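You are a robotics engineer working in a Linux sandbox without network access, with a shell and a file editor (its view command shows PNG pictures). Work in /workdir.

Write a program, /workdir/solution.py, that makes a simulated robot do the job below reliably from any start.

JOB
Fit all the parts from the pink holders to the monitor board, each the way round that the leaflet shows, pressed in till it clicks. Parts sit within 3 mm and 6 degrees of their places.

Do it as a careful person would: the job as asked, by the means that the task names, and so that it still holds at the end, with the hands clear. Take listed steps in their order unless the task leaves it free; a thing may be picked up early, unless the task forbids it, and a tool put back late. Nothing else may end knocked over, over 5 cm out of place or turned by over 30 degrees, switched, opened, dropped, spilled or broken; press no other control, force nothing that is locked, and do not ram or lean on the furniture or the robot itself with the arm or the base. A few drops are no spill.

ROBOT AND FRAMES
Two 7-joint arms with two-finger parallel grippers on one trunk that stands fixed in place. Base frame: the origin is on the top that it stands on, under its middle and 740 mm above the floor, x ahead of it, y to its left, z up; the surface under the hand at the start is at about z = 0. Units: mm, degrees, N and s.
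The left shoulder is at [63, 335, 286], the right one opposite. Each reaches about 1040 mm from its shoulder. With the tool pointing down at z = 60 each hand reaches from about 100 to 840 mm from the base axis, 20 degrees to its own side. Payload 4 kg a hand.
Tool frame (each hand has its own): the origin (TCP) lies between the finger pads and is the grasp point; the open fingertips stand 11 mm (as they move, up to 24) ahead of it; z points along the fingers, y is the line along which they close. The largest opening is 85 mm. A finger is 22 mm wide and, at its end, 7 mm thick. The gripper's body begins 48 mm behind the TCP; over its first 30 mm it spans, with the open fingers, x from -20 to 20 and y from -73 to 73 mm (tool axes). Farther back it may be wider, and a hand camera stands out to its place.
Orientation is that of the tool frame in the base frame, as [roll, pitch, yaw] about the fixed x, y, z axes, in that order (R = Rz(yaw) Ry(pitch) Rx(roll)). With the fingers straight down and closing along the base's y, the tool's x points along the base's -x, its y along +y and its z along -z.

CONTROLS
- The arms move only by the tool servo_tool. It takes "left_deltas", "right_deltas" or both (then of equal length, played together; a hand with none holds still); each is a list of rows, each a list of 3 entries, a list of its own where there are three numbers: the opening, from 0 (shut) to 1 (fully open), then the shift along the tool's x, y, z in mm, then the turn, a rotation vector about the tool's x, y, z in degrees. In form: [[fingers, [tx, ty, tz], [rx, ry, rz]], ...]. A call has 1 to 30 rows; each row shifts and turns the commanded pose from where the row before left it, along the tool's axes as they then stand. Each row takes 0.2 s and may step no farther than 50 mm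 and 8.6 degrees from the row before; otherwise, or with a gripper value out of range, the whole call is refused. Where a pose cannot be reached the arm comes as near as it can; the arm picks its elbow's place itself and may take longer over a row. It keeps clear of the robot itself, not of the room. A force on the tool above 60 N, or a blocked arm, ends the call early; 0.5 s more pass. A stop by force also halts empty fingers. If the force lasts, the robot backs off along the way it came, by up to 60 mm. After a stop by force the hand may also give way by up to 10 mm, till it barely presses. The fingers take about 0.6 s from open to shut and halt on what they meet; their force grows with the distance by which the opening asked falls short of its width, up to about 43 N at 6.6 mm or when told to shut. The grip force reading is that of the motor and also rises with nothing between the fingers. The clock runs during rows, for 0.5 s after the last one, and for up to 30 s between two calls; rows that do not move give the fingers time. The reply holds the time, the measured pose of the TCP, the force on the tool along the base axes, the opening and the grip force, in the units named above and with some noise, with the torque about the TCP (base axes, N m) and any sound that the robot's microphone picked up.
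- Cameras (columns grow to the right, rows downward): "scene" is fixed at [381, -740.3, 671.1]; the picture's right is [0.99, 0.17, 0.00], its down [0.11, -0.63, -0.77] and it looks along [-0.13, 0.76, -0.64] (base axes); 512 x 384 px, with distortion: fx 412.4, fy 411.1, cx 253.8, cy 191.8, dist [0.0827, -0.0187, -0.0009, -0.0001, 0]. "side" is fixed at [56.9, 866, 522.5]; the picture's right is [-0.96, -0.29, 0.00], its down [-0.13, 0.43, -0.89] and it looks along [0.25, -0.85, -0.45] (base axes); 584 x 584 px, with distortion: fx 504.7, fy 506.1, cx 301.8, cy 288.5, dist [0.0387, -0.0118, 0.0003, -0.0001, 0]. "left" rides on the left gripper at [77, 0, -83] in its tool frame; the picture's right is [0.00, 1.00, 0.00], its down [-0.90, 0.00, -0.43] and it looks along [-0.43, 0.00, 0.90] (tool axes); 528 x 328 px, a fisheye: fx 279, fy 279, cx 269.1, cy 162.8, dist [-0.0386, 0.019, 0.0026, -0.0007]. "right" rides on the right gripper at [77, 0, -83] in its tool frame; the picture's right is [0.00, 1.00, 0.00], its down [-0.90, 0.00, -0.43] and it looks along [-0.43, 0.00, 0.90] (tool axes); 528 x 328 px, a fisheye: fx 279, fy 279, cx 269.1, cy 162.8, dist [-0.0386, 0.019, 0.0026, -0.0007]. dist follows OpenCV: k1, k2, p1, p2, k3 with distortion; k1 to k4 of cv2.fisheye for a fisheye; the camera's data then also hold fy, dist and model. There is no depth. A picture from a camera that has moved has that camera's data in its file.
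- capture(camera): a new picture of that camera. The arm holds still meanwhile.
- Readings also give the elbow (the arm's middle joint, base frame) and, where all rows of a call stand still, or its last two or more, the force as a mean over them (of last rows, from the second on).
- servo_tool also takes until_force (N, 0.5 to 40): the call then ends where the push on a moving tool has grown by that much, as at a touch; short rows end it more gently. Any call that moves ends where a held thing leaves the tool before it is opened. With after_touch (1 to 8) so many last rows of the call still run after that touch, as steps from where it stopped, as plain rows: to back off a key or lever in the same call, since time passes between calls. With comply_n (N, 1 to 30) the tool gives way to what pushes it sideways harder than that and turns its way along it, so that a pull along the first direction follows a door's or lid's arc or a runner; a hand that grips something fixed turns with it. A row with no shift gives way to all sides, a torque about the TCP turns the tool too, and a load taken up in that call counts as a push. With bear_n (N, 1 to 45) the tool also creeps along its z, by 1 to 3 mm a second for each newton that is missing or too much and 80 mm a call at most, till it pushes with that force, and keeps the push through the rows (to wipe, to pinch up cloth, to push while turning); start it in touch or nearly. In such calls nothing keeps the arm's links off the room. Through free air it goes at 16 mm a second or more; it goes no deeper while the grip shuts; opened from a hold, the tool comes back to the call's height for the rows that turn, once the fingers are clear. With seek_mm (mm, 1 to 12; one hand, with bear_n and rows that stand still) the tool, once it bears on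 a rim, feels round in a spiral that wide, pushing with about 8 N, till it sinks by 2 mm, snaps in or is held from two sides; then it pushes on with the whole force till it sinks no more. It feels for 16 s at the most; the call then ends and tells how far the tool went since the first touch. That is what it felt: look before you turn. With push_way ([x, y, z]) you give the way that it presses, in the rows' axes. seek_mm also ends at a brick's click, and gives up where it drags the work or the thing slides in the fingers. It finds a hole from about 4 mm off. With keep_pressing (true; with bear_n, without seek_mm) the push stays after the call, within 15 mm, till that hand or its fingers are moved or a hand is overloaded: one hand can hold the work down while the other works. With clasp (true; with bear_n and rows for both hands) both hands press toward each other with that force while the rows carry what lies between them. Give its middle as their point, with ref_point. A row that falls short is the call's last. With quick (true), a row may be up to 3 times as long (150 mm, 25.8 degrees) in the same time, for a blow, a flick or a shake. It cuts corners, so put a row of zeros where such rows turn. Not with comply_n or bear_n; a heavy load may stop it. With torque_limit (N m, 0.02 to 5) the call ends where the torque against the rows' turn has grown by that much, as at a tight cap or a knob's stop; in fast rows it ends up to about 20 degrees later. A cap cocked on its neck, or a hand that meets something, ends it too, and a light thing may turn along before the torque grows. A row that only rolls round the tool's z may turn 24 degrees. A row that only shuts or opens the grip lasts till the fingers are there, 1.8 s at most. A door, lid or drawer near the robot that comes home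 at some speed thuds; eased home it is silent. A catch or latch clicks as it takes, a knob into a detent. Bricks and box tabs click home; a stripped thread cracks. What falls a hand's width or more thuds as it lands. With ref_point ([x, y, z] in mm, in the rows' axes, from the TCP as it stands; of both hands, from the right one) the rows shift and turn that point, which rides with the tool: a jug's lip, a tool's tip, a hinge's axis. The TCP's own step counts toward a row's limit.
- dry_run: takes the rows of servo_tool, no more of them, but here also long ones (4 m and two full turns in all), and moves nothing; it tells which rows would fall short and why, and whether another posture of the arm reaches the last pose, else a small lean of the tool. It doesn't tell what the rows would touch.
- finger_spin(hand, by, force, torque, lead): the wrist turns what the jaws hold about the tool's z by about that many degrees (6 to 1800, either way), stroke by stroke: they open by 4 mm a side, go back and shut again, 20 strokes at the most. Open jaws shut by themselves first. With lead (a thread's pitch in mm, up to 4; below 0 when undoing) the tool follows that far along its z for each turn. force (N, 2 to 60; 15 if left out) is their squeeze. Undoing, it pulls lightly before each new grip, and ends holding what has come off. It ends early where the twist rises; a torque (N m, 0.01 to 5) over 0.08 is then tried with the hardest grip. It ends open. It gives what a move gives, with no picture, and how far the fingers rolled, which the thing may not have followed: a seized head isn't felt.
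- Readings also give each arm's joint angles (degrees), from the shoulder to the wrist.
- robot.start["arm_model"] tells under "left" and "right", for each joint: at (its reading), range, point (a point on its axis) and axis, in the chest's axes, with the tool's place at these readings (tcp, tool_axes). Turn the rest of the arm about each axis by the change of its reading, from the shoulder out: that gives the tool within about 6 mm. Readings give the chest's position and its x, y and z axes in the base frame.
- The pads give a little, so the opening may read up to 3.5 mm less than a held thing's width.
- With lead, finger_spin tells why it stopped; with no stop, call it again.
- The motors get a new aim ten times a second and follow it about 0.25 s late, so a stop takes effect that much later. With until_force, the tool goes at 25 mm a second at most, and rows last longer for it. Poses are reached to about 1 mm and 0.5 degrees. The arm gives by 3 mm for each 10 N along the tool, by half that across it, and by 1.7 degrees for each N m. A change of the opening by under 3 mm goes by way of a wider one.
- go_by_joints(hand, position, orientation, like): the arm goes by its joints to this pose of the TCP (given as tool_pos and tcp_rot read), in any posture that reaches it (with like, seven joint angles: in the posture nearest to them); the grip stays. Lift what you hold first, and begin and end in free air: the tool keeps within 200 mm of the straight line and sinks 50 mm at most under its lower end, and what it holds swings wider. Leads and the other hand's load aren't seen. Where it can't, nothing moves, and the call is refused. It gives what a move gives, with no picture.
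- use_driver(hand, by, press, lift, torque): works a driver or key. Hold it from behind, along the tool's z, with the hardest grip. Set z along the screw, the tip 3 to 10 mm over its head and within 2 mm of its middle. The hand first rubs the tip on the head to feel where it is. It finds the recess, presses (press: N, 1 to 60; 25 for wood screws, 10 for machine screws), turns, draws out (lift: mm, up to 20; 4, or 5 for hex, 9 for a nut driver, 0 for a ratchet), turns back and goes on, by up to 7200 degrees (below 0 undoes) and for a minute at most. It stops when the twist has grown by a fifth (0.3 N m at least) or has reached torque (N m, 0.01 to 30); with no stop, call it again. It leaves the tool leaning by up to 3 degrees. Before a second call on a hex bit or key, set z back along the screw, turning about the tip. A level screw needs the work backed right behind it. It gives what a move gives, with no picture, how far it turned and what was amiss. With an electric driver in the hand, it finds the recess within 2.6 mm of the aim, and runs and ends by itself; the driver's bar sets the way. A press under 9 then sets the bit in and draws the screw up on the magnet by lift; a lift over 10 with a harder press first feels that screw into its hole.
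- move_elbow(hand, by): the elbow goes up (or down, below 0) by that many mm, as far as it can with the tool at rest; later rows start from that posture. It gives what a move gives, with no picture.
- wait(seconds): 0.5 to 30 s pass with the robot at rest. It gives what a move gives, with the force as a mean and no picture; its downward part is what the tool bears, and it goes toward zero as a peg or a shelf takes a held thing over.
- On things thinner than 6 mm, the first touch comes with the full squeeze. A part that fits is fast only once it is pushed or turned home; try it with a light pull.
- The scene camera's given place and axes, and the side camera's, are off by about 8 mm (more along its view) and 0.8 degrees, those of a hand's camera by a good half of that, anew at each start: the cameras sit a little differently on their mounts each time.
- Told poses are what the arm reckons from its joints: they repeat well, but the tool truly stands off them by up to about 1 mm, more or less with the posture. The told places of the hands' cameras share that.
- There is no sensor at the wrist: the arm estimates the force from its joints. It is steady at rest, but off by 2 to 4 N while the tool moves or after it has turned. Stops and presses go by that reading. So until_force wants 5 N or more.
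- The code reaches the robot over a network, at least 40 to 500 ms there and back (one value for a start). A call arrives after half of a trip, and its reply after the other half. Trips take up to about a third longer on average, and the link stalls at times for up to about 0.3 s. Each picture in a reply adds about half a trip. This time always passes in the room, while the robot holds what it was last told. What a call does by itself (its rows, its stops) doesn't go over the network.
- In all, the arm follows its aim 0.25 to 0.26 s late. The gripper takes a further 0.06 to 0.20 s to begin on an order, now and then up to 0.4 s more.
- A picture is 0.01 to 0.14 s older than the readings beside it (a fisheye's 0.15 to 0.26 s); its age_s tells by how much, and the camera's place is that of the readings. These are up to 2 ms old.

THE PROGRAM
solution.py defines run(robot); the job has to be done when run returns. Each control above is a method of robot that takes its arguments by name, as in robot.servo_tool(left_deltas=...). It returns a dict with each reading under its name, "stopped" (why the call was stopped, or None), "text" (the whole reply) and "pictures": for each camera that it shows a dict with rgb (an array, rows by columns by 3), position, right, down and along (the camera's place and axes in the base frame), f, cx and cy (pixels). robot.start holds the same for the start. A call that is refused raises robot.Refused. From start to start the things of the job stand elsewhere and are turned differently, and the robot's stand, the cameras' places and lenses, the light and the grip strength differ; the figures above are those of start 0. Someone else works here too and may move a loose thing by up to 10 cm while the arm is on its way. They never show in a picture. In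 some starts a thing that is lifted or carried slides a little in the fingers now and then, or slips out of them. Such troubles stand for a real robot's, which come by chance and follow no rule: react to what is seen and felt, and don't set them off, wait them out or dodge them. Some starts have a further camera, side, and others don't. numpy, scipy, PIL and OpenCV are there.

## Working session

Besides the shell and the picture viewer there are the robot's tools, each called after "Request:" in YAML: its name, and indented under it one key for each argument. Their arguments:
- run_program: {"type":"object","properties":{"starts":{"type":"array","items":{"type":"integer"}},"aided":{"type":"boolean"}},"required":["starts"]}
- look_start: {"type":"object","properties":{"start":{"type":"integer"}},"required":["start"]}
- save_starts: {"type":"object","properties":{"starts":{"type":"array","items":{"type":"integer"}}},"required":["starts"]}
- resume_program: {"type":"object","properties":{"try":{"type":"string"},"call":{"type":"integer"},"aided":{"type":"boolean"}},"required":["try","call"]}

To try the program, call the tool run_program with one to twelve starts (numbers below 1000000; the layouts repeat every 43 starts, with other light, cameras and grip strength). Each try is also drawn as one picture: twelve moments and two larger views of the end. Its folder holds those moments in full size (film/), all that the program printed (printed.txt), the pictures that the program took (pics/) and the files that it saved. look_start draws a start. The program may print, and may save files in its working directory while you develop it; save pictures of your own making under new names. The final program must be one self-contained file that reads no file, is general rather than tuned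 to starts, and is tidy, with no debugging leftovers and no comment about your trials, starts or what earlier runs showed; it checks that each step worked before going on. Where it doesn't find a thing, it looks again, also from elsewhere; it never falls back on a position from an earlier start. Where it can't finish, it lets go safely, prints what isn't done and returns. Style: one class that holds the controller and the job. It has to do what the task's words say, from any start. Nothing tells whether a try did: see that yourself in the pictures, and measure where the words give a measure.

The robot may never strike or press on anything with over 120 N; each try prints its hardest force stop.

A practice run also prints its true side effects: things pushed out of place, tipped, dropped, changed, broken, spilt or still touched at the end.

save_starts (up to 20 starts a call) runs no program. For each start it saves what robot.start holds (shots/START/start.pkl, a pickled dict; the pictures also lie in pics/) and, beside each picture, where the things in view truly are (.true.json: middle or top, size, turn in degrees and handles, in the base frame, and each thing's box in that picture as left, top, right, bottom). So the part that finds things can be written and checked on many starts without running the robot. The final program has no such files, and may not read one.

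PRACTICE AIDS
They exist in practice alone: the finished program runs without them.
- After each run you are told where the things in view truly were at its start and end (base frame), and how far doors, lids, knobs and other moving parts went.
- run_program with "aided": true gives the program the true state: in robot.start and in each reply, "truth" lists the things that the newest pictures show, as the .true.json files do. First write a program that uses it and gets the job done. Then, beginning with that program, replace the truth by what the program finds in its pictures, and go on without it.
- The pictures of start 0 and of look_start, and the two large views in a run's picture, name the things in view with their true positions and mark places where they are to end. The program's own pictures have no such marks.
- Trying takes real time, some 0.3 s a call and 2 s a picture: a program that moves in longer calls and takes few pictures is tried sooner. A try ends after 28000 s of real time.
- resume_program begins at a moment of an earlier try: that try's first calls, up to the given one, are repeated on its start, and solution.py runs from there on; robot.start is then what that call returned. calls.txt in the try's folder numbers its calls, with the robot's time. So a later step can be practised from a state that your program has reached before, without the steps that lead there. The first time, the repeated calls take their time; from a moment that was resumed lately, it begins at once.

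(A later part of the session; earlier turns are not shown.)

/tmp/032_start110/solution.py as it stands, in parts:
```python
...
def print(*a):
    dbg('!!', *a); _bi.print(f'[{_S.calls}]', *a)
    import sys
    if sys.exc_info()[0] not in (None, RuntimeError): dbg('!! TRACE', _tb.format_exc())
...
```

```bash
cd /workdir && sed -n 1560,1995p solution.py
```

```text
                yawed(-90 * side + swing * self.random.uniform(-35, 35),
                      np.add((x, y * side + 30, z), swing * self.random.uniform(-30, 30, 3))) @ DOWN
                for x, y, z in SURVEY_POINTS])
        views = by_hand['left'] + by_hand['right']
        self.find_fixtures(views)
        for hand in reversed(SIDES):
            if hand not in self.mounts:
                self.calibrate(hand, by_hand[hand])
        self.find_fixtures(views)
        if self.refit_board(best_views(views, self.board[:3, 3], [], 4), (9, 7, 5, 3, 2, 1.5)) is None:
            raise RuntimeError('the board does not show clearly')
        self.loose, self.holders = [], []
        self.holders = find_holders(views, self.things())
        ground = self.ground()
        for step in sorted(self.unfitted(), key=lambda step: SPOTTING_ORDER.index(KINDS[step])):
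            part = (spot_part(views, KINDS[step], self.bench, ground, self.things(), 0.5 - self.leniency)
                    or find_in_socket(views, KINDS[step], self.seat(step), self.things()))
            if part:
                self.loose.append(part)
        self.room, self.doubtful = room_among(self.things()), False
        self.leniency = min(self.leniency + 0.04, 0.2)

    def find_fixtures(self, views):
        bare, board = mosaic(views, bench_grid(2.5), set(), [])[TABLE], find_board(views)
        leaflet = None if board is None else find_leaflet(views, bare, board)
        if leaflet is None:
            raise RuntimeError('the board or the leaflet is not in sight')
        self.board, self.leaflet, self.bench = board, leaflet, find_bench(bare)
        self.room = room_among(self.things())

    def calibrate(self, hand, views):
        mount, board, count = calibrate(views + self.board_views(hand), self.board)
        if count < 3:
            raise RuntimeError(f'the {hand} camera cannot be calibrated')
        self.mounts[hand], self.board = mount, board

    def inspect(self, part, step=None):
        """Looks at a part closely from three sides, and corrects its pose and its neighbours'."""
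        near, turn = apply(part.place, model(part.kind).centre), self.random.uniform(0, 30)
        self.room = room_among(self.things())
        plans = {hand: plan_views(hand, self.joints(hand), near, self.room, self.things(part), turn) for hand in SIDES}
        hand = min(SIDES, key=lambda hand: plans[hand][1] + (hand in self.parked))
        views = self.look_from(hand, plans[hand][0])
        doubtful, self.doubtful = self.doubtful, True
        if not views:
            raise RuntimeError('it cannot be looked at')
        for index, (shape, place) in enumerate(self.holders):
            if (np.abs(apply(inverse(place), near)[:2]) < (120, 170)).all():
                place, share = fit_edges(views, shape, place, LEVEL, (4, 3, 2, 1.5), self.things(), 3)
                if share < 0.25:
                    raise RuntimeError('a holder has moved')
                self.holders[index] = shape, place
        by_board = (np.abs(apply(inverse(self.board), near)[:2]) < (160, 120)).all()
        if by_board and self.refit_board(views, (4, 3, 2, 1.5)) is None:
            raise RuntimeError('the board has moved')
        others, socketed = self.things(part), None
        if step is not None and sits(part, self.seat(step), 10):
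            socketed = find_in_socket(views, part.kind, self.seat(step), others)
        seen = (fit_part(views, part.kind, near, self.ground(), others) if part.quality else
                spot_part(views, part.kind, self.bench, self.ground(), others, 0.4))
        if socketed and (step in self.pressed or not seen or seen.quality < socketed.quality + 0.3):
            seen = socketed
        elif not seen or seen.quality < 0.65 - self.leniency or seen.edges < 0.4:
            raise RuntimeError('it is not where it was')
        part.place, part.quality = seen.place, seen.quality
        for other in self.neighbours(part, 90):
            seen = track(views, other.kind, other.place, (1.5, 1.5, 1, 3, 3, 3), self.things(other))
            other.place = seen.place if seen.edges > 0.4 else other.place
        self.doubtful = doubtful

    def see_held_part(self, view):
        """Corrects the grip by where the view shows the part between the fingers."""
        held, tool = self.held, self.tool(self.held.hand)
        spread = 1.5, 0.5, 0.8, 1, 5, 0.01 if held.kind in ROUND else 1
        seen = track([view], held.kind, tool @ inverse(held.tool), spread, self.things(), tool[:3, :3])
        if seen.edges < 0.25:
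            raise RuntimeError('it does not show clearly between the fingers')
        held.tool = inverse(seen.place) @ tool

    def find_pins(self):
        """Turns the buzzer's underside toward the other hand's camera, which tells how its pins stand."""
        held, side, other = self.held, SIDES[self.held.hand], OTHER[self.held.hand]
        place = pose((self.board[0, 3] + 50, 30 * side, 110), (-90 * side, 0, 0))
        self.travel_to_easiest(held.hand, [lifted(spun @ held.tool, self.bulk(held.hand), self.room)
                                           for spun in equivalent(place, 12)])
        self.check_hold()
        views = []
        for aside in (8, -8, 16, -16, 24, -24):
            if len(views) < 2 and self.reaches(other, facing(self.held_place()[:3, 3], (90 + aside) * side, -52, 155)):
                views.append(self.look(other))
        self.park(other)
        if not views:
            raise RuntimeError('its pins cannot be looked at')
        held.tool = yawed(-pin_spin(views, self.held_place())) @ held.tool

    # ------------------------------------------------------------ handling

    def choose_grip(self, part, seat, tolls):
        """A grip that takes the part to its seat, else one that takes it to a better place; and which it is."""
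        kind, room = part.kind, room_among(self.things(part))
        source = site(kind, part.place, room, 63, 60)
        target = None if seat is None else site(kind, seat, room, 46, 30, kind == 'buzzer')
        grip = target and plan_grip(kind, source, target, tolls)
        if grip:
            return grip, True
        spots = free_spots(self.bench, room_among(self.things()), part.place[:3, 3], 3)
        return plan_detour(kind, source, target, tolls, resting_places(kind, spots), room), False

    def pick_up(self, part, grip):
        hand, below = grip.hand, grip.source @ grip.tool
        self.make_way_for(hand)
        self.travel(hand, pose_above(below, hand_points(round(grip.opening), 12), self.room), below, grip.opening)
        spread = 2, 2, 0.01, 0.01, 0.01, 0.01 if part.kind in ROUND else 1
        seen = track([self.look(hand)], part.kind, grip.source, spread, self.things(part))
        if seen.edges < 0.3 or math.dist(seen.place[:3, 3], grip.source[:3, 3]) > 5:
            self.doubtful = True
            raise RuntimeError('it has moved')
        below = seen.place @ grip.tool
        self.feel_to(hand, pose(way_out(below) * 30) @ below, 3)
        self.feel_to(hand, below, 2)
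        if np.ptp(apply(seen.place, hull(part.kind))[:, 2]) < 8:
            self.glide(hand, pose((0, 0, -5)) @ below, 0.7, until_force=5)
            if lowest(part.kind, seen.place) > 2.5:
                self.glide(hand, pose((0, 0, 1.2)) @ self.tool(hand))
        self.set_fingers(hand, carrying(grip.width))
        if not -2 < self.readings[f'{hand}_opening'] - grip.width < 3:
            self.set_fingers(hand, grip.opening)
            raise RuntimeError('the fingers missed it')
        grip.tool, self.held = inverse(seen.place) @ self.tool(hand), grip
        self.loose = self.others(part)
        self.room = room_among(self.things())
        self.rise(hand)
        self.check_hold()

    def check_hold(self):
        hand = self.held.hand
        if self.readings[f'{hand}_opening'] < min(self.openings[hand] + 1.2, self.held.width - 2.5):
            self.lose_part()

    def lose_part(self):
        """Notes that the held part lies somewhere under the hand."""
        self.loose.insert(0, SimpleNamespace(kind=self.held.kind, place=self.place_below(), quality=0))
        self.held = None
        raise RuntimeError('it slipped out of the fingers')

    def placing(self, place):
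        """The cost of putting the held part at a place, and how far the fingers may open there."""
        tool = pose((0, 0, 1.5)) @ place @ self.held.tool
        if np.isinf(leaning_cost(tool, 70, 40)):
            return np.inf, 0
        leeway = np.linspace(0, 1, 3).repeat([1, 14, 14])[:, None] * np.vstack([(0, 0, 0), sphere(14), sphere(14)])
        costs, openings = hold_costs(tool, self.held.width, 2 * leeway, self.room)
        costs = costs[list(SIDES).index(self.held.hand)] + 3 * np.linalg.norm(leeway, axis=1)
        return costs.min() + leaning_cost(tool, 70, 40), openings[costs.argmin()]

    def carry_over(self, places):
        """Carries the held part to over the best of some places, and gives that place's index."""
        costs = [self.placing(place)[0] + math.dist(place[:3, 3], self.held_place()[:3, 3]) / 200 for place in places]
        if np.isinf(min(costs)):
            raise RuntimeError('the hand has no room to put it there')
        hand, below = self.held.hand, places[np.argmin(costs)] @ self.held.tool
        self.travel(hand, lifted(below, self.bulk(hand), self.room), below)
        self.check_hold()
        return int(np.argmin(costs))

    def let_go(self, opening):
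        hand, self.held = self.held.hand, None
        self.set_fingers(hand, opening)
        self.room = room_among(self.things())
        self.rise(hand)

    def held_place(self):
        return self.tool(self.held.hand) @ inverse(self.held.tool)

    def place_below(self):
        """The pose that the held part would have if it were lowered straight onto what is under it."""
        place = self.held_place()
        return pose((0, 0, height_at(self.room.heights, place[:3, 3]) - lowest(self.held.kind, place))) @ place

    def lower(self, place):
        """Lowers the held part till it touches at a place, and lets go."""
        held, opening = self.held, self.placing(place)[1] or opening_for(self.held.width, 6)
        self.glide(held.hand, pose((0, 0, 8)) @ place @ held.tool, 5, until_force=7)
        self.glide(held.hand, pose((0, 0, -1)) @ place @ held.tool, 1, until_force=5)
        self.loose.insert(0, SimpleNamespace(kind=held.kind, place=self.held_place(), quality=0))
        self.let_go(opening)

    def put_down(self, places):
        self.lower(places[self.carry_over(places)])

    def put_aside(self):
        """Gets rid of the held part gently, on the bare bench or where it came from."""
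        held = self.held
        self.rise(held.hand)
        self.make_way_for(held.hand)
        places = resting_places(held.kind, free_spots(self.bench, self.room, self.tool(held.hand)[:3, 3], 2))
        places = [place for place in places if np.isfinite(self.placing(place)[0])]
        self.put_down(places or [held.source])

    def aim(self, seat):
        """From a new picture, the tool pose at which the held part would sit in its seat."""
        held, view = self.held, self.look(self.held.hand)
        self.check_hold()
        self.see_held_part(view)
        board = self.refit_board([view], (6, 4, 2.5, 1.5), [(model(held.kind), self.held_place())])
        if board is None:
            self.doubtful = True
            raise RuntimeError('the board has moved')
        return pose(apply(board, seat[:3, 3]) - apply(self.board, seat[:3, 3])) @ self.board @ seat @ held.tool

    def downward(self, hand):
        """Straight down, in a hand's tool axes."""
        return (-self.tool(hand)[2, :3]).tolist()

    def bear_down(self, hand, force, count=8, **options):
        self.stand(hand, count, bear_n=force, push_way=self.downward(hand), **options)

    def note_click(self, step):
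        self.pressed = self.pressed | {step} if self.clicked else self.pressed - {step}

    def straighten(self, seated):
        """Turns a held part that has not clicked yet about its pin tips, back to how it is to sit."""
        hand, tips = self.held.hand, inverse(self.held.tool)[:3, 3]
        if not self.clicked and angle_between(self.tool(hand), seated) > 1.5:
            self.glide(hand, pose(apply(self.tool(hand), tips) - apply(seated, tips)) @ seated)

    def press(self, seated, depth):
        """Feels the held part into its socket and presses ever harder till it clicks, then fully home."""
        hand, self.clicked = self.held.hand, False
        self.glide(hand, pose((0, 0, -1.5)) @ seated, 1, until_force=6)
        for force, seeking in ((9, False), (11, True), (14, False), (18, False), (22, False)):
            *astray, sunk = seated[:3, 3] - self.tool(hand)[:3, 3] + (0, 0, depth)
            if self.clicked or sunk > depth + 3 or force > 11 and (sunk < 1.2 or math.hypot(*astray) > 4.5):
                break
            if not seeking:
                self.bear_down(hand, force)
            elif sunk < 2.5:
                self.bear_down(hand, force, 3, seek_mm=3)
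                self.straighten(seated)
        if self.clicked and self.tool(hand)[2, 3] > seated[2, 3] + 0.5:
            self.bear_down(hand, 11)

    def touch(self, hand, tool, above):
        """Brings the shut fingertips down, from so far above, to where a tool pose has them on something."""
        self.make_way_for(hand)
        self.travel(hand, lifted(tool, hand_points(1, 12), self.room), tool, 1)
        self.feel_to(hand, pose((0, 0, above)) @ tool, 3)
        self.glide(hand, pose((0, 0, -2.5)) @ tool, 1, until_force=5)

    def drag(self, part):
        """Draws a part into the open under the shut fingertips, and tells whether there was a way to."""
        room, points = room_among(self.things(part)), apply(part.place, shell(SHAPES[part.kind], 2))
        tops = [points[points[:, 2] > points[:, 2].max() - 1].mean(0),
                *self.random.choice(points[points[:, 2] > points[:, 2].max() - 2.5], 4)]
        for top, way in itertools.product(tops, ways_to_drag(part, self.bench, room, self.random)[:6]):
            plan = plan_touch(top, way, (0, 20, -20, 40, -40), room, [self.tool(hand) for hand in SIDES])
            if plan:
                hand, tool = plan
                self.touch(hand, tool, 8)
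                self.servo(hand, [(way @ tool[:3, :3] / 15, (0, 0, 0))] * 15, bear_n=5, push_way=self.downward(hand))
                part.place, part.quality = pose(way) @ part.place, 0
                self.room = room_among(self.things())
                self.rise(hand)
                return True
        return False

    def press_home(self, step, room, forces):
        """Presses with the shut fingertips on the part in a step's socket, which also sets it upright."""
        top = apply(self.seat(step), (0, 0, 100 - cast(model(KINDS[step]), (0, 0, 100), DOWN[None, :3, 2])[0][0]))
        plan = plan_touch(top, np.zeros(3), (0,), room, [self.tool(hand) for hand in SIDES])
        if not plan:
            return False
        (hand, seated), self.clicked = plan, step in self.pressed
        self.touch(hand, seated, 12)
        for force in forces:
            self.bear_down(hand, force)
            height = self.tool(hand)[2, 3] - seated[2, 3]
            if height < (1.5 if self.clicked else -1.5):
                break
        self.rise(hand)
        self.note_click(step)
        if height < -4:
            self.doubtful = True
            raise RuntimeError('its socket is empty')
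        return True

    def settle(self, part, step):
        """Presses ever harder on a part that stands in its socket, and tells whether it then sits well."""
        if self.press_home(step, room_among(self.things(part)), (10, 16, 22, 28)):
            self.inspect(part, step)
        return step in self.pressed and sits(part, self.seat(step))

    def verify(self, views, steps, slack):
        """Counts the parts of these steps as loose again unless they have clicked and show in their seats."""
        if not views or self.refit_board(views, (6, 4, 2.5, 1.5)) is None:
            self.doubtful = True
            raise RuntimeError('the board does not show where it was')
        for step in steps:
            seat = self.seat(step)
            seen = find_in_socket(views, KINDS[step], seat, [(model('board'), self.board), *self.fitted_things(step)])
            if step not in self.pressed or not seen or not sits(seen, seat, slack):
                self.fitted.remove(step)
                self.loose.insert(0, SimpleNamespace(kind=KINDS[step], place=seen.place if seen else seat, quality=1))

    def insert(self, step):
        """Takes the held part to its seat and presses it in; one that goes in only halfway is left standing there."""
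        held, seat = self.held, pose(STEPS[step][1])
        hand, depth = held.hand, 37 - seat[2, 3] if held.kind == 'knob' else PIN_LENGTH
        seats = equivalent(seat, 2 if held.kind == 'buzzer' else symmetry(held.kind))
        for _ in range(3):
            if held.kind == 'buzzer':
                self.find_pins()
            seat = seats[self.carry_over(self.board @ seats)]
            seated = self.aim(seat)
            cost, opening = self.placing(self.board @ seat)
            if np.isinf(cost):
                raise RuntimeError('it has slid too far between the fingers')
            self.feel_to(hand, pose((0, 0, depth + 5)) @ seated, 3)
            self.set_fingers(hand, max(0, held.width - 10))
            seated = self.aim(seat)
            self.glide(hand, pose((0, 0, depth + 2.5)) @ seated)
            self.press(seated, depth)
            if self.clicked:
                self.fitted.add(step)
                self.let_go(opening)
                self.note_click(step)
                self.verify([self.look(hand)], [step], 5)
                if step in self.fitted and held.kind in APT_TO_LEAN:
                    self.press_home(step, self.room, (13,))
                return
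            self.see_held_part(self.look(hand))
            part = SimpleNamespace(kind=held.kind, place=self.held_place(), quality=1)
            if held.kind != 'buzzer' and sits(part, self.board @ seat, depth - 1.5):
                self.loose.insert(0, part)
                self.let_go(opening)
                raise RuntimeError('it is in its socket but has not clicked')
            self.rise(hand)
            self.set_fingers(hand, carrying(held.width))
        raise RuntimeError('it does not go in')

    # ------------------------------------------------------------ the job

    def move_neighbour(self, part):
        """Takes away a loose part that leaves the fingers no room."""
        near = self.neighbours(part, 100)
        if not near:
            raise RuntimeError('the fingers cannot get at it')
        other = near[self.random.integers(len(near))]
        self.inspect(other)
        grip = self.choose_grip(other, None, np.zeros((len(SIDES), len(grips(other.kind)))))[0]
        if not grip:
            raise RuntimeError('the fingers cannot get at it or its neighbour')
        self.pick_up(other, grip)
        self.put_down([grip.target])

    def attempt(self, step, tolls):
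        """One go at fitting a part or, where no grip allows that, at making it possible.

        The tolls, by hand and group of grips, grow for what has been tried, most for a hand that got no hold.
        """
        kind = KINDS[step]
        self.empty_hand()
        if self.doubtful or all(part.kind != kind for part in self.loose):
            self.survey()
        parts = [part for part in self.loose if part.kind == kind]
        if not parts:
            raise RuntimeError('it is not in sight')
        part = min(parts, key=lambda part: math.dist(part.place[:3, 3], self.seat(step)[:3, 3]) > 10)
        self.inspect(part, step)
        if sits(part, self.seat(step), 8) and self.settle(part, step):
            self.loose = self.others(part)
            self.fitted.add(step)
            return
        self.pressed.discard(step)
        grip, direct = self.choose_grip(part, self.seat(step), tolls)
        if not grip:
            if not self.drag(part):
                self.move_neighbour(part)
            tolls /= 2
            return
        tolls[grip.key] += tolls[grip.key] - tolls[grip.key[0]].min() + 0.7
        tolls[grip.key[0]] += 2
        self.pick_up(part, grip)
        tolls[grip.key[0]] -= 2
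        if direct:
            self.insert(step)
        else:
            self.put_down([grip.target])

    def review(self, slack):
        if self.doubtful:
            self.survey()
        self.verify(self.board_views(min(SIDES, key=lambda hand: hand in self.parked)), sorted(self.fitted), slack)

    def succeeds(self, what, action, *arguments):
        """Tells whether an action ran to its end, and reports why if it did not."""
        try:
            action(*arguments)
        except Exception as trouble:
            print(f'{what}: {trouble}')
            return False
        return True

    def fit(self, step):
        """Tries till a step's part is in its seat, and tells whether it is."""
        kind, self.leniency = KINDS[step], 0
        tolls = np.zeros((len(SIDES), len(grips(kind))))
        for _ in range(ATTEMPTS):
            if step not in self.fitted:
                self.succeeds(kind, self.attempt, step, tolls)
        return step in self.fitted

    def fit_in_order(self):
        return all(self.fit(step) for step in range(len(STEPS)))

    def empty_hand(self):
        if self.held:
            self.succeeds('putting a part aside', self.put_aside)
        if self.held:
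            self.succeeds('setting a part down', self.lower, self.place_below())

    def run(self):
        self.fit_in_order()
        for slack in (2.7, 4.5):
            if self.unfitted() or self.succeeds('last look', self.review, slack) and not self.unfitted():
                break
            self.fit_in_order()
        self.empty_hand()
        for hand in SIDES:
            self.succeeds(f'parking the {hand} hand', self.park, hand)
        missing = ', '.join(KINDS[step] for step in self.unfitted())
        print(f'Not fitted: {missing}.' if missing else 'All parts are fitted.')


def run(robot):
    BoardAssembly(robot).run()
```

```bash
cd /workdir && cp solution.py final_v1.py && md5sum solution.py && python3 - <<'E'
import ast,re,collections
s=open('solution.py').read(); t=ast.parse(s)
names=[]
for n in ast.walk(t):
    if isinstance(n,(ast.FunctionDef,ast.ClassDef)): names.append(n.name)
for n in t.body:
    if isinstance(n,ast.Assign):
        for x in ast.walk(n.targets[0]):
            if isinstance(x,ast.Name): names.append(x.id)
    if isinstance(n,(ast.Import,ast.ImportFrom)):
        names+= [a.asname or a.name for a in n.names]
words=collections.Counter(re.findall(r'\w+',s))
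print('unused',[n for n in names if words[n]<2])
print('long',[i+1 for i,l in enumerate(s.splitlines()) if len(l)>120])
print([w for w in ('open(','truth','pickle','imwrite','time.','start 0','run 0') if w in s])
# unused locals / args
for f in ast.walk(t):
    if isinstance(f,ast.FunctionDef):
        st={x.id for x in ast.walk(f) if isinstance(x,ast.Name) and isinstance(x.ctx,ast.Store)}|{a.arg for a in f.args.args}
        ld={x.id for x in ast.walk(f) if isinstance(x,ast.Name) and isinstance(x.ctx,ast.Load)}
        u=st-ld-{'_','self'}
        if u: print(f.name,u)
E
df -h /workdir | tail -1; du -sh runs
```

```text
dc859fcffb10cea1ab95ca8d9a14ff05  solution.py
unused ['__init__']
long []
[]
/dev/vda        252G   16G   67G  19% /
11G	runs
```

Request:
run_program:
  starts: [123,124,125,126,127,128,129,130,131,132,133,134]
  aided: false

```text
start 123: the program ran to its end; ended at 1717 s after 844 calls; force stops 0; side effects: none; picture: runs/034_start123/film.png
truly, at the start (base frame, mm): cell sensing card middle [295.0, 320.0, 26.0], turned -89.0 degrees; cell sensing card middle [453.0, -212.0, 26.0], turned 87.0 degrees; cell sensing card middle [391.0, -209.0, 26.0], turned -93.0 degrees; purple controller module middle [219.0, 213.0, 15.0], turned 31.0 degrees; display module middle [192.0, 300.0, 12.0], turned -74.0 degrees; red clock module middle [465.0, -340.0, 8.0], turned 132.0 degrees; round black buzzer middle [211.0, -43.0, 11.0], turned -132.0 degrees; silver knob middle [485.0, -98.0, 14.0], turned 115.0 degrees; blue relay middle [152.0, 64.0, 17.0], turned -82.0 degrees; blue relay middle [273.0, -115.0, 22.0], turned -95.0 degrees; red blade fuse middle [254.0, 387.0, 2.0], turned -57.0 degrees; yellow blade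 fuse middle [478.0, 83.0, 2.0], turned 58.0 degrees; green terminal plug middle [183.0, -201.0, 12.0], turned 33.0 degrees; orange terminal plug middle [460.0, 436.0, 12.0], turned 42.0 degrees; pink parts holder middle [365.0, -168.0, 8.0], turned -93.0 degrees; monitor board leaflet middle [617.0, 55.0, 133.0], turned -90.0 degrees
truly, at the end (base frame, mm): cell sensing card middle [305.0, 51.0, 36.0], turned -90.0 degrees; cell sensing card middle [361.0, 51.0, 36.0], turned -90.0 degrees; cell sensing card middle [333.0, 52.0, 36.0], turned -90.0 degrees; purple controller module middle [351.0, 127.0, 27.0], turned -90.0 degrees; display module middle [399.0, 115.0, 28.0], turned -90.0 degrees; red clock module middle [397.0, -35.0, 26.0], turned -90.0 degrees; round black buzzer middle [399.0, 9.0, 29.0], turned 90.0 degrees; silver knob middle [399.0, 49.0, 34.0], turned -110.0 degrees; blue relay middle [355.0, 1.0, 34.0], turned -91.0 degrees; blue relay middle [313.0, 1.0, 34.0], turned -91.0 degrees; red blade fuse middle [355.0, -38.0, 28.0], turned -90.0 degrees; yellow blade fuse middle [313.0, -38.0, 28.0], turned -90.0 degrees; green terminal plug middle [305.0, 143.0, 28.0], turned -90.0 degrees; orange terminal plug middle [305.0, 103.0, 28.0], turned 89.0 degrees; yellow banana plug middle [215.0, -466.0, 7.0], turned -90.0 degrees; red banana plug middle [255.0, -436.0, 7.0], turned -90.0 degrees
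relay: the board has moved
yellow fuse: it slipped out of the fingers
All parts are fitted.

start 124: the program ran to its end; ended at 2468 s after 1014 calls; force stops 0; side effects: none; picture: runs/034_start124/film.png
truly, at the start (base frame, mm): cell sensing card middle [325.0, 327.0, 26.0], turned -90.0 degrees; cell sensing card middle [445.0, -217.0, 26.0], turned 90.0 degrees; cell sensing card middle [383.0, -217.0, 26.0], turned -90.0 degrees; purple controller module middle [483.0, 205.0, 9.0], turned -16.0 degrees; display module middle [123.0, 72.0, 10.0], turned 102.0 degrees; red clock module middle [344.0, -314.0, 8.0], turned 74.0 degrees; round black buzzer middle [232.0, 172.0, 11.0], turned -16.0 degrees; silver knob middle [414.0, -167.0, 14.0], turned -35.0 degrees; blue relay middle [224.0, 415.0, 17.0], turned 96.0 degrees; blue relay middle [287.0, -135.0, 22.0], turned 142.0 degrees; red blade fuse middle [213.0, 43.0, 2.0], turned 84.0 degrees; yellow blade fuse middle [372.0, -110.0, 7.0], turned -70.0 degrees; green terminal plug middle [140.0, -60.0, 12.0], turned -107.0 degrees; orange terminal plug middle [203.0, -36.0, 12.0], turned 55.0 degrees; monitor main board middle [355.0, 55.0, 19.0], turned -90.0 degrees; pink parts holder middle [355.0, -177.0, 8.0], turned -90.0 degrees
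truly, at the end (base frame, mm): cell sensing card middle [305.0, 51.0, 36.0], turned -90.0 degrees; cell sensing card middle [361.0, 51.0, 36.0], turned -90.0 degrees; cell sensing card middle [333.0, 51.0, 36.0], turned -90.0 degrees; purple controller module middle [351.0, 127.0, 27.0], turned -90.0 degrees; display module middle [399.0, 115.0, 28.0], turned -90.0 degrees; red clock module middle [397.0, -35.0, 26.0], turned -90.0 degrees; round black buzzer middle [399.0, 9.0, 29.0], turned 90.0 degrees; silver knob middle [399.0, 49.0, 34.0], turned -109.0 degrees; blue relay middle [355.0, 1.0, 34.0], turned -90.0 degrees; blue relay middle [313.0, 1.0, 34.0], turned -91.0 degrees; red blade fuse middle [355.0, -38.0, 28.0], turned -90.0 degrees; yellow blade fuse middle [313.0, -38.0, 28.0], turned 90.0 degrees; green terminal plug middle [305.0, 143.0, 28.0], turned -91.0 degrees; orange terminal plug middle [305.0, 103.0, 28.0], turned -90.0 degrees; yellow banana plug middle [215.0, -467.0, 7.0], turned -90.0 degrees; red banana plug middle [255.0, -437.0, 7.0], turned -90.0 degrees
relay: it slipped out of the fingers
relay: the arm finds no way
relay: the arm finds no way
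relay: the arm finds no way
relay: the arm finds no way
relay: the arm finds no way
relay: the arm finds no way
relay: the arm finds no way
relay: the arm finds no way
relay: the arm finds no way
relay: the arm finds no way
yellow fuse: it slipped out of the fingers
yellow fuse: it slipped out of the fingers
yellow fuse: the hand has no room to put it there
All parts are fitted.

start 125: the program ran to its end; ended at 1673 s after 798 calls; force stops 0; side effects: none; picture: runs/034_start125/film.png
truly, at the start (base frame, mm): cell sensing card middle [321.0, 324.0, 26.0], turned -91.0 degrees; cell sensing card middle [366.0, -277.0, 26.0], turned 74.0 degrees; cell sensing card middle [306.0, -260.0, 26.0], turned -106.0 degrees; purple controller module middle [322.0, 401.0, 9.0], turned -44.0 degrees; display module middle [445.0, 378.0, 13.0], turned 110.0 degrees; red clock module middle [314.0, -146.0, 12.0], turned -17.0 degrees; round black buzzer middle [473.0, -39.0, 11.0], turned 3.0 degrees; silver knob middle [144.0, 104.0, 9.0], turned 114.0 degrees; blue relay middle [221.0, -40.0, 17.0], turned 177.0 degrees; blue relay middle [220.0, -132.0, 22.0], turned -15.0 degrees; red blade fuse middle [389.0, 391.0, 2.0], turned -177.0 degrees; yellow blade fuse middle [479.0, 91.0, 2.0], turned -90.0 degrees; green terminal plug middle [581.0, -212.0, 12.0], turned -11.0 degrees; orange terminal plug middle [216.0, 182.0, 12.0], turned -64.0 degrees; pink parts holder middle [351.0, 284.0, 8.0], turned -91.0 degrees; monitor main board middle [355.0, 55.0, 19.0], turned -90.0 degrees
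truly, at the end (base frame, mm): cell sensing card middle [333.0, 51.0, 36.0], turned -90.0 degrees; cell sensing card middle [305.0, 51.0, 36.0], turned -90.0 degrees; cell sensing card middle [361.0, 51.0, 36.0], turned -90.0 degrees; purple controller module middle [351.0, 127.0, 27.0], turned -90.0 degrees; display module middle [399.0, 115.0, 28.0], turned -90.0 degrees; red clock module middle [397.0, -35.0, 26.0], turned -90.0 degrees; round black buzzer middle [399.0, 9.0, 29.0], turned 90.0 degrees; silver knob middle [399.0, 49.0, 34.0], turned -156.0 degrees; blue relay middle [355.0, 1.0, 34.0], turned -90.0 degrees; blue relay middle [313.0, 1.0, 34.0], turned -90.0 degrees; red blade fuse middle [355.0, -39.0, 28.0], turned -90.0 degrees; yellow blade fuse middle [313.0, -38.0, 28.0], turned -90.0 degrees; green terminal plug middle [305.0, 143.0, 29.0], turned 90.0 degrees; orange terminal plug middle [305.0, 103.0, 28.0], turned -89.0 degrees; yellow banana plug middle [215.0, -466.0, 7.0], turned -90.0 degrees; red banana plug middle [255.0, -436.0, 7.0], turned -90.0 degrees
card: it does not go in
card: it is in its socket but has not clicked
All parts are fitted.

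start 126: the program ran to its end; ended at 1802 s after 825 calls; force stops 0; side effects: none; picture: runs/034_start126/film.png
truly, at the start (base frame, mm): cell sensing card middle [275.0, 277.0, 26.0], turned -90.0 degrees; cell sensing card middle [409.0, -283.0, 26.0], turned 88.0 degrees; cell sensing card middle [347.0, -281.0, 26.0], turned -92.0 degrees; purple controller module middle [119.0, 208.0, 9.0], turned 34.0 degrees; display module middle [306.0, 356.0, 10.0], turned 70.0 degrees; red clock module middle [280.0, -275.0, 16.0], turned -9.0 degrees; round black buzzer middle [428.0, 15.0, 11.0], turned 31.0 degrees; silver knob middle [88.0, -45.0, 9.0], turned 30.0 degrees; blue relay middle [233.0, 220.0, 22.0], turned 148.0 degrees; blue relay middle [108.0, -163.0, 17.0], turned -118.0 degrees; red blade fuse middle [313.0, 234.0, 7.0], turned -90.0 degrees; yellow blade fuse middle [142.0, -72.0, 2.0], turned -35.0 degrees; green terminal plug middle [266.0, -171.0, 17.0], turned -133.0 degrees; orange terminal plug middle [100.0, 2.0, 12.0], turned -154.0 degrees; monitor board leaflet middle [567.0, 5.0, 133.0], turned -90.0 degrees; pink parts holder middle [305.0, 237.0, 8.0], turned -90.0 degrees
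truly, at the end (base frame, mm): cell sensing card middle [284.0, 0.0, 36.0], turned -90.0 degrees; cell sensing card middle [312.0, 1.0, 36.0], turned -90.0 degrees; cell sensing card middle [256.0, 0.0, 36.0], turned -90.0 degrees; purple controller module middle [302.0, 76.0, 27.0], turned -90.0 degrees; display module middle [350.0, 64.0, 28.0], turned -90.0 degrees; red clock module middle [349.0, -86.0, 26.0], turned -90.0 degrees; round black buzzer middle [351.0, -41.0, 29.0], turned -90.0 degrees; silver knob middle [350.0, -1.0, 34.0], turned 105.0 degrees; blue relay middle [265.0, -50.0, 34.0], turned -90.0 degrees; blue relay middle [307.0, -50.0, 34.0], turned -90.0 degrees; red blade fuse middle [307.0, -89.0, 28.0], turned -90.0 degrees; yellow blade fuse middle [265.0, -89.0, 29.0], turned 90.0 degrees; green terminal plug middle [256.0, 92.0, 28.0], turned 90.0 degrees; orange terminal plug middle [256.0, 52.0, 28.0], turned 90.0 degrees; yellow banana plug middle [165.0, -516.0, 7.0], turned -90.0 degrees; blue banana plug middle [245.0, -509.0, 7.0], turned -90.0 degrees
controller: it slipped out of the fingers
red fuse: the fingers missed it
red fuse: it is not where it was
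All parts are fitted.

start 127: the program ran to its end; ended at 1514 s after 710 calls; force stops 0; side effects: none; picture: runs/034_start127/film.png
truly, at the start (base frame, mm): cell sensing card middle [275.0, 277.0, 26.0], turned -90.0 degrees; cell sensing card middle [364.0, -259.0, 26.0], turned 91.0 degrees; cell sensing card middle [302.0, -260.0, 26.0], turned -89.0 degrees; purple controller module middle [264.0, 357.0, 9.0], turned 80.0 degrees; display module middle [493.0, 293.0, 10.0], turned 164.0 degrees; red clock module middle [446.0, 10.0, 8.0], turned -95.0 degrees; round black buzzer middle [377.0, 303.0, 16.0], turned -12.0 degrees; silver knob middle [264.0, -331.0, 9.0], turned 4.0 degrees; blue relay middle [414.0, 164.0, 22.0], turned -46.0 degrees; blue relay middle [439.0, -49.0, 17.0], turned 177.0 degrees; red blade fuse middle [191.0, 319.0, 5.0], turned -168.0 degrees; yellow blade fuse middle [96.0, -19.0, 2.0], turned -107.0 degrees; green terminal plug middle [431.0, -118.0, 12.0], turned -76.0 degrees; orange terminal plug middle [377.0, 194.0, 17.0], turned -18.0 degrees; door lever middle [722.0, 662.0, 281.0], turned to -0.0 degrees (shut 0.0, open 40.0); monitor board leaflet middle [567.0, 5.0, 133.0], turned -90.0 degrees
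truly, at the end (base frame, mm): cell sensing card middle [256.0, 1.0, 36.0], turned -90.0 degrees; cell sensing card middle [312.0, 0.0, 37.0], turned -90.0 degrees; cell sensing card middle [284.0, 1.0, 36.0], turned -90.0 degrees; purple controller module middle [302.0, 77.0, 27.0], turned -90.0 degrees; display module middle [350.0, 65.0, 28.0], turned -90.0 degrees; red clock module middle [348.0, -85.0, 26.0], turned -90.0 degrees; round black buzzer middle [350.0, -41.0, 29.0], turned 90.0 degrees; silver knob middle [350.0, -1.0, 34.0], turned -38.0 degrees; blue relay middle [264.0, -49.0, 34.0], turned -90.0 degrees; blue relay middle [306.0, -49.0, 34.0], turned -91.0 degrees; red blade fuse middle [306.0, -88.0, 28.0], turned -90.0 degrees; yellow blade fuse middle [264.0, -88.0, 28.0], turned 90.0 degrees; green terminal plug middle [256.0, 93.0, 28.0], turned -90.0 degrees; orange terminal plug middle [256.0, 53.0, 28.0], turned 90.0 degrees; yellow banana plug middle [165.0, -516.0, 7.0], turned -90.0 degrees; blue banana plug middle [245.0, -509.0, 7.0], turned -90.0 degrees
truly, parts that move: door lever turns from 0 (shut) to 40 (open) degrees: -0 at the start, -0 to -0 on the way, -0 at the end
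All parts are fitted.

start 128: the program ran to its end; ended at 1547 s after 739 calls; force stops 0; side effects: none; picture: runs/034_start128/film.png
truly, at the start (base frame, mm): cell sensing card middle [299.0, 345.0, 26.0], turned -92.0 degrees; cell sensing card middle [421.0, -220.0, 26.0], turned 111.0 degrees; cell sensing card middle [363.0, -242.0, 26.0], turned -69.0 degrees; purple controller module middle [159.0, 349.0, 9.0], turned -109.0 degrees; display module middle [238.0, 121.0, 10.0], turned 88.0 degrees; red clock module middle [569.0, -217.0, 8.0], turned -107.0 degrees; round black buzzer middle [472.0, 67.0, 11.0], turned 175.0 degrees; silver knob middle [285.0, -294.0, 14.0], turned -15.0 degrees; blue relay middle [117.0, 40.0, 17.0], turned -158.0 degrees; blue relay middle [466.0, 17.0, 17.0], turned -76.0 degrees; red blade fuse middle [451.0, 298.0, 7.0], turned -30.0 degrees; yellow blade fuse middle [480.0, 142.0, 2.0], turned -87.0 degrees; green terminal plug middle [288.0, -231.0, 17.0], turned 35.0 degrees; orange terminal plug middle [226.0, 289.0, 17.0], turned 162.0 degrees; monitor board leaflet middle [617.0, 55.0, 133.0], turned -90.0 degrees; monitor main board middle [355.0, 55.0, 19.0], turned -90.0 degrees
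truly, at the end (base frame, mm): cell sensing card middle [333.0, 51.0, 36.0], turned -90.0 degrees; cell sensing card middle [361.0, 51.0, 36.0], turned -90.0 degrees; cell sensing card middle [305.0, 51.0, 36.0], turned -90.0 degrees; purple controller module middle [351.0, 127.0, 27.0], turned -90.0 degrees; display module middle [399.0, 115.0, 28.0], turned -90.0 degrees; red clock module middle [397.0, -35.0, 26.0], turned -90.0 degrees; round black buzzer middle [399.0, 9.0, 29.0], turned 90.0 degrees; silver knob middle [399.0, 49.0, 34.0], turned -126.0 degrees; blue relay middle [313.0, 2.0, 34.0], turned -90.0 degrees; blue relay middle [355.0, 1.0, 34.0], turned -89.0 degrees; red blade fuse middle [355.0, -38.0, 28.0], turned -90.0 degrees; yellow blade fuse middle [313.0, -38.0, 28.0], turned -90.0 degrees; green terminal plug middle [305.0, 143.0, 28.0], turned 91.0 degrees; orange terminal plug middle [305.0, 103.0, 28.0], turned 90.0 degrees; yellow banana plug middle [215.0, -466.0, 7.0], turned -90.0 degrees; red banana plug middle [255.0, -436.0, 7.0], turned -90.0 degrees
truly, parts that move: door lever turns from 0 (shut) to 40 (open) degrees: -0 at the start, -0 to -0 on the way, -0 at the end
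All parts are fitted.

start 129: the program ran to its end; ended at 1530 s after 755 calls; force stops 0; side effects: none; picture: runs/034_start129/film.png
truly, at the start (base frame, mm): cell sensing card middle [325.0, 327.0, 26.0], turned -90.0 degrees; cell sensing card middle [445.0, -203.0, 26.0], turned 94.0 degrees; cell sensing card middle [383.0, -207.0, 26.0], turned -86.0 degrees; purple controller module middle [369.0, 388.0, 9.0], turned 174.0 degrees; display module middle [543.0, 358.0, 10.0], turned 76.0 degrees; red clock module middle [481.0, -312.0, 8.0], turned 143.0 degrees; round black buzzer middle [179.0, 123.0, 11.0], turned 69.0 degrees; silver knob middle [356.0, -340.0, 9.0], turned 100.0 degrees; blue relay middle [185.0, 228.0, 17.0], turned 148.0 degrees; blue relay middle [285.0, -198.0, 22.0], turned -101.0 degrees; red blade fuse middle [68.0, 178.0, 2.0], turned -32.0 degrees; yellow blade fuse middle [475.0, 107.0, 2.0], turned 157.0 degrees; green terminal plug middle [482.0, -213.0, 17.0], turned -99.0 degrees; orange terminal plug middle [469.0, 154.0, 12.0], turned -16.0 degrees; monitor main board middle [355.0, 55.0, 19.0], turned -90.0 degrees; pink parts holder middle [353.0, -169.0, 8.0], turned -86.0 degrees
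truly, at the end (base frame, mm): cell sensing card middle [305.0, 52.0, 36.0], turned -90.0 degrees; cell sensing card middle [361.0, 52.0, 36.0], turned -90.0 degrees; cell sensing card middle [333.0, 52.0, 36.0], turned -90.0 degrees; purple controller module middle [351.0, 127.0, 27.0], turned -90.0 degrees; display module middle [399.0, 115.0, 28.0], turned -90.0 degrees; red clock module middle [397.0, -34.0, 26.0], turned -90.0 degrees; round black buzzer middle [399.0, 10.0, 29.0], turned 90.0 degrees; silver knob middle [399.0, 49.0, 34.0], turned 166.0 degrees; blue relay middle [355.0, 2.0, 34.0], turned -90.0 degrees; blue relay middle [313.0, 2.0, 34.0], turned -90.0 degrees; red blade fuse middle [355.0, -38.0, 28.0], turned -90.0 degrees; yellow blade fuse middle [313.0, -38.0, 29.0], turned 90.0 degrees; green terminal plug middle [305.0, 144.0, 29.0], turned 90.0 degrees; orange terminal plug middle [305.0, 104.0, 28.0], turned 91.0 degrees; yellow banana plug middle [215.0, -466.0, 7.0], turned -90.0 degrees; red banana plug middle [255.0, -436.0, 7.0], turned -90.0 degrees
display: it slipped out of the fingers
All parts are fitted.

start 130: the program ran to its end; ended at 1674 s after 817 calls; force stops 0; side effects: none; picture: runs/034_start130/film.png
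truly, at the start (base frame, mm): cell sensing card middle [275.0, 327.0, 26.0], turned -90.0 degrees; cell sensing card middle [399.0, -212.0, 26.0], turned 89.0 degrees; cell sensing card middle [337.0, -211.0, 26.0], turned -91.0 degrees; purple controller module middle [196.0, 295.0, 13.0], turned 106.0 degrees; display module middle [400.0, 287.0, 18.0], turned -90.0 degrees; red clock module middle [503.0, -280.0, 8.0], turned -102.0 degrees; round black buzzer middle [430.0, 166.0, 11.0], turned 52.0 degrees; silver knob middle [318.0, -313.0, 9.0], turned 77.0 degrees; blue relay middle [333.0, 411.0, 17.0], turned -176.0 degrees; blue relay middle [168.0, 75.0, 17.0], turned -169.0 degrees; red blade fuse middle [274.0, 406.0, 2.0], turned 152.0 degrees; yellow blade fuse middle [391.0, -76.0, 2.0], turned 10.0 degrees; green terminal plug middle [27.0, -167.0, 12.0], turned -165.0 degrees; orange terminal plug middle [178.0, 158.0, 12.0], turned 82.0 degrees; monitor board leaflet middle [564.0, 68.0, 133.0], turned -89.0 degrees; monitor main board middle [305.0, 55.0, 19.0], turned -90.0 degrees
truly, at the end (base frame, mm): cell sensing card middle [282.0, 51.0, 36.0], turned -90.0 degrees; cell sensing card middle [310.0, 51.0, 36.0], turned -90.0 degrees; cell sensing card middle [254.0, 51.0, 36.0], turned -90.0 degrees; purple controller module middle [299.0, 127.0, 27.0], turned -90.0 degrees; display module middle [347.0, 115.0, 28.0], turned -90.0 degrees; red clock module middle [346.0, -35.0, 26.0], turned -90.0 degrees; round black buzzer middle [348.0, 9.0, 29.0], turned 90.0 degrees; silver knob middle [348.0, 49.0, 34.0], turned 29.0 degrees; blue relay middle [262.0, 1.0, 34.0], turned -89.0 degrees; blue relay middle [304.0, 1.0, 34.0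], turned -90.0 degrees; red blade fuse middle [304.0, -38.0, 28.0], turned 90.0 degrees; yellow blade fuse middle [262.0, -38.0, 29.0], turned 90.0 degrees; green terminal plug middle [253.0, 143.0, 28.0], turned 90.0 degrees; orange terminal plug middle [254.0, 103.0, 28.0], turned 91.0 degrees; yellow banana plug middle [165.0, -466.0, 7.0], turned -90.0 degrees; blue banana plug middle [245.0, -459.0, 7.0], turned -90.0 degrees
card: it slipped out of the fingers
relay: it slipped out of the fingers
orange plug: it slipped out of the fingers
All parts are fitted.

start 131: the program ran to its end; ended at 1691 s after 775 calls; force stops 0; side effects: none; picture: runs/034_start131/film.png
truly, at the start (base frame, mm): cell sensing card middle [254.0, 270.0, 26.0], turned -89.0 degrees; cell sensing card middle [399.0, -269.0, 26.0], turned 94.0 degrees; cell sensing card middle [337.0, -273.0, 26.0], turned -86.0 degrees; purple controller module middle [115.0, 57.0, 9.0], turned 6.0 degrees; display module middle [240.0, 376.0, 10.0], turned -8.0 degrees; red clock module middle [267.0, -357.0, 8.0], turned -125.0 degrees; round black buzzer middle [311.0, 216.0, 16.0], turned 83.0 degrees; silver knob middle [135.0, -187.0, 9.0], turned -68.0 degrees; blue relay middle [417.0, 104.0, 17.0], turned -4.0 degrees; blue relay middle [227.0, -205.0, 22.0], turned 14.0 degrees; red blade fuse middle [153.0, 175.0, 5.0], turned -93.0 degrees; yellow blade fuse middle [171.0, -75.0, 2.0], turned -10.0 degrees; green terminal plug middle [66.0, -156.0, 12.0], turned 138.0 degrees; orange terminal plug middle [475.0, 278.0, 12.0], turned 15.0 degrees; monitor board leaflet middle [562.0, 19.0, 133.0], turned -91.0 degrees; monitor main board middle [305.0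, 5.0, 19.0], turned -90.0 degrees
truly, at the end (base frame, mm): cell sensing card middle [283.0, 1.0, 36.0], turned -90.0 degrees; cell sensing card middle [311.0, 1.0, 36.0], turned -90.0 degrees; cell sensing card middle [255.0, 1.0, 36.0], turned -90.0 degrees; purple controller module middle [301.0, 77.0, 27.0], turned -90.0 degrees; display module middle [349.0, 65.0, 28.0], turned -90.0 degrees; red clock module middle [348.0, -85.0, 26.0], turned -90.0 degrees; round black buzzer middle [349.0, -41.0, 29.0], turned 90.0 degrees; silver knob middle [349.0, -1.0, 34.0], turned 177.0 degrees; blue relay middle [305.0, -49.0, 34.0], turned -89.0 degrees; blue relay middle [263.0, -49.0, 34.0], turned -89.0 degrees; red blade fuse middle [306.0, -88.0, 28.0], turned -90.0 degrees; yellow blade fuse middle [264.0, -89.0, 28.0], turned 90.0 degrees; green terminal plug middle [255.0, 93.0, 28.0], turned -89.0 degrees; orange terminal plug middle [255.0, 53.0, 28.0], turned 90.0 degrees; yellow banana plug middle [165.0, -516.0, 7.0], turned -90.0 degrees; blue banana plug middle [245.0, -509.0, 7.0], turned -90.0 degrees
card: it slipped out of the fingers
All parts are fitted.

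start 132: the program ran to its end; ended at 1860 s after 777 calls; force stops 0; side effects: none; picture: runs/034_start132/film.png
truly, at the start (base frame, mm): cell sensing card middle [325.0, 327.0, 26.0], turned -90.0 degrees; cell sensing card middle [442.0, -217.0, 26.0], turned 87.0 degrees; cell sensing card middle [380.0, -214.0, 26.0], turned -93.0 degrees; purple controller module middle [186.0, 177.0, 9.0], turned -174.0 degrees; display module middle [328.0, 414.0, 10.0], turned -127.0 degrees; red clock module middle [202.0, -10.0, 8.0], turned 53.0 degrees; round black buzzer middle [439.0, 243.0, 14.0], turned -29.0 degrees; silver knob middle [123.0, -32.0, 9.0], turned 16.0 degrees; blue relay middle [285.0, 286.0, 22.0], turned -38.0 degrees; blue relay middle [476.0, 98.0, 17.0], turned 141.0 degrees; red blade fuse middle [260.0, 381.0, 2.0], turned 59.0 degrees; yellow blade fuse middle [260.0, -107.0, 7.0], turned 9.0 degrees; green terminal plug middle [155.0, -85.0, 12.0], turned 99.0 degrees; orange terminal plug middle [238.0, 300.0, 17.0], turned -7.0 degrees; monitor main board middle [355.0, 55.0, 19.0], turned -90.0 degrees; monitor board leaflet middle [612.0, 148.0, 133.0], turned -89.0 degrees
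truly, at the end (base frame, mm): cell sensing card middle [333.0, 49.0, 36.0], turned -90.0 degrees; cell sensing card middle [361.0, 50.0, 36.0], turned -90.0 degrees; cell sensing card middle [305.0, 49.0, 36.0], turned -90.0 degrees; purple controller module middle [351.0, 126.0, 27.0], turned -90.0 degrees; display module middle [399.0, 114.0, 28.0], turned -90.0 degrees; red clock module middle [398.0, -36.0, 26.0], turned -90.0 degrees; round black buzzer middle [399.0, 8.0, 29.0], turned -90.0 degrees; silver knob middle [399.0, 48.0, 34.0], turned -76.0 degrees; blue relay middle [313.0, 0.0, 34.0], turned -89.0 degrees; blue relay middle [355.0, 0.0, 34.0], turned -89.0 degrees; red blade fuse middle [356.0, -40.0, 28.0], turned -90.0 degrees; yellow blade fuse middle [314.0, -40.0, 28.0], turned -90.0 degrees; green terminal plug middle [304.0, 141.0, 28.0], turned 90.0 degrees; orange terminal plug middle [305.0, 101.0, 28.0], turned 90.0 degrees; yellow banana plug middle [215.0, -467.0, 7.0], turned -90.0 degrees; red banana plug middle [255.0, -437.0, 7.0], turned -90.0 degrees
relay: the board has moved
All parts are fitted.

start 133: the program ran to its end; ended at 1693 s after 698 calls; force stops 0; side effects: none; picture: runs/034_start133/film.png
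truly, at the start (base frame, mm): cell sensing card middle [342.0, 318.0, 26.0], turned -90.0 degrees; cell sensing card middle [415.0, -217.0, 26.0], turned 95.0 degrees; cell sensing card middle [354.0, -222.0, 26.0], turned -85.0 degrees; purple controller module middle [440.0, 316.0, 14.0], turned 103.0 degrees; display module middle [362.0, 411.0, 10.0], turned 67.0 degrees; red clock module middle [177.0, 7.0, 8.0], turned 81.0 degrees; round black buzzer middle [205.0, 110.0, 11.0], turned -68.0 degrees; silver knob middle [136.0, 33.0, 9.0], turned 70.0 degrees; blue relay middle [450.0, 205.0, 22.0], turned -180.0 degrees; blue relay middle [325.0, -283.0, 8.0], turned -16.0 degrees; red blade fuse middle [195.0, 165.0, 2.0], turned -98.0 degrees; yellow blade fuse middle [441.0, -335.0, 2.0], turned -63.0 degrees; green terminal plug middle [239.0, -257.0, 17.0], turned 104.0 degrees; orange terminal plug middle [474.0, 113.0, 12.0], turned 140.0 degrees; monitor board leaflet middle [617.0, 55.0, 133.0], turned -90.0 degrees; pink parts holder middle [372.0, 277.0, 8.0], turned -90.0 degrees
truly, at the end (base frame, mm): cell sensing card middle [305.0, 51.0, 36.0], turned -90.0 degrees; cell sensing card middle [361.0, 51.0, 36.0], turned -90.0 degrees; cell sensing card middle [333.0, 51.0, 36.0], turned -90.0 degrees; purple controller module middle [350.0, 127.0, 27.0], turned -90.0 degrees; display module middle [398.0, 115.0, 28.0], turned -90.0 degrees; red clock module middle [397.0, -34.0, 26.0], turned -90.0 degrees; round black buzzer middle [399.0, 10.0, 29.0], turned -90.0 degrees; silver knob middle [399.0, 49.0, 34.0], turned 53.0 degrees; blue relay middle [313.0, 1.0, 34.0], turned -90.0 degrees; blue relay middle [355.0, 2.0, 34.0],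 turned -90.0 degrees; red blade fuse middle [355.0, -37.0, 28.0], turned -90.0 degrees; yellow blade fuse middle [313.0, -38.0, 28.0], turned 90.0 degrees; green terminal plug middle [304.0, 143.0, 28.0], turned -90.0 degrees; orange terminal plug middle [304.0, 103.0, 28.0], turned 90.0 degrees; yellow banana plug middle [215.0, -466.0, 7.0], turned -90.0 degrees; red banana plug middle [255.0, -436.0, 7.0], turned -90.0 degrees
relay: the arm finds no way
All parts are fitted.

start 134: the program ran to its end; ended at 1436 s after 689 calls; force stops 0; side effects: none; picture: runs/034_start134/film.png
truly, at the start (base frame, mm): cell sensing card middle [325.0, 327.0, 26.0], turned -90.0 degrees; cell sensing card middle [457.0, -207.0, 26.0], turned 90.0 degrees; cell sensing card middle [395.0, -207.0, 26.0], turned -90.0 degrees; purple controller module middle [349.0, 231.0, 13.0], turned -64.0 degrees; display module middle [488.0, 316.0, 13.0], turned 81.0 degrees; red clock module middle [143.0, -158.0, 8.0], turned -55.0 degrees; round black buzzer middle [230.0, 131.0, 11.0], turned -27.0 degrees; silver knob middle [234.0, 8.0, 9.0], turned -144.0 degrees; blue relay middle [191.0, 401.0, 17.0], turned 85.0 degrees; blue relay middle [172.0, -51.0, 17.0], turned -100.0 degrees; red blade fuse middle [338.0, 420.0, 2.0], turned -19.0 degrees; yellow blade fuse middle [263.0, -269.0, 2.0], turned -179.0 degrees; green terminal plug middle [147.0, -227.0, 12.0], turned -107.0 degrees; orange terminal plug middle [199.0, 173.0, 12.0], turned 42.0 degrees; monitor board leaflet middle [617.0, 55.0, 133.0], turned -90.0 degrees; pink parts holder middle [367.0, -167.0, 8.0], turned -90.0 degrees
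truly, at the end (base frame, mm): cell sensing card middle [306.0, 51.0, 36.0], turned -90.0 degrees; cell sensing card middle [362.0, 51.0, 36.0], turned -90.0 degrees; cell sensing card middle [334.0, 52.0, 36.0], turned -90.0 degrees; purple controller module middle [352.0, 127.0, 27.0], turned -90.0 degrees; display module middle [400.0, 115.0, 28.0], turned -90.0 degrees; red clock module middle [397.0, -35.0, 26.0], turned -90.0 degrees; round black buzzer middle [400.0, 9.0, 29.0], turned 90.0 degrees; silver knob middle [400.0, 49.0, 34.0], turned -33.0 degrees; blue relay middle [313.0, 1.0, 34.0], turned -90.0 degrees; blue relay middle [355.0, 1.0, 34.0], turned -90.0 degrees; red blade fuse middle [355.0, -38.0, 28.0], turned -90.0 degrees; yellow blade fuse middle [313.0, -37.0, 28.0], turned 90.0 degrees; green terminal plug middle [306.0, 143.0, 28.0], turned -90.0 degrees; orange terminal plug middle [306.0, 103.0, 28.0], turned 90.0 degrees; yellow banana plug middle [215.0, -467.0, 7.0], turned -90.0 degrees; red banana plug middle [255.0, -437.0, 7.0], turned -90.0 degrees
yellow fuse: it is in its socket but has not clicked
All parts are fitted.
```

```bash
cd /workdir && md5sum solution.py final_v1.py; ls runs/034_start124 runs/034_start124/film; head -5 runs/034_start124/calls.txt; ls runs/034_start124/pics | tail -4
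```

```text
dc859fcffb10cea1ab95ca8d9a14ff05  solution.py
dc859fcffb10cea1ab95ca8d9a14ff05  final_v1.py
runs/034_start124:
calls.txt
film
film.png
pics
printed.txt
solution.py

runs/034_start124/film:
00_0s.png
01_58s.png
02_134s.png
03_219s.png
04_368s.png
05_568s.png
06_876s.png
07_1140s.png
08_1403s.png
09_1640s.png
10_2021s.png
11_2468s.png
1 5.0 s go_by_joints
2 7.1 s servo_tool
3 11.3 s go_by_joints
4 12.7 s wait
5 13.1 s capture
988_right.json
988_right.png
994_left.json
994_left.png
```

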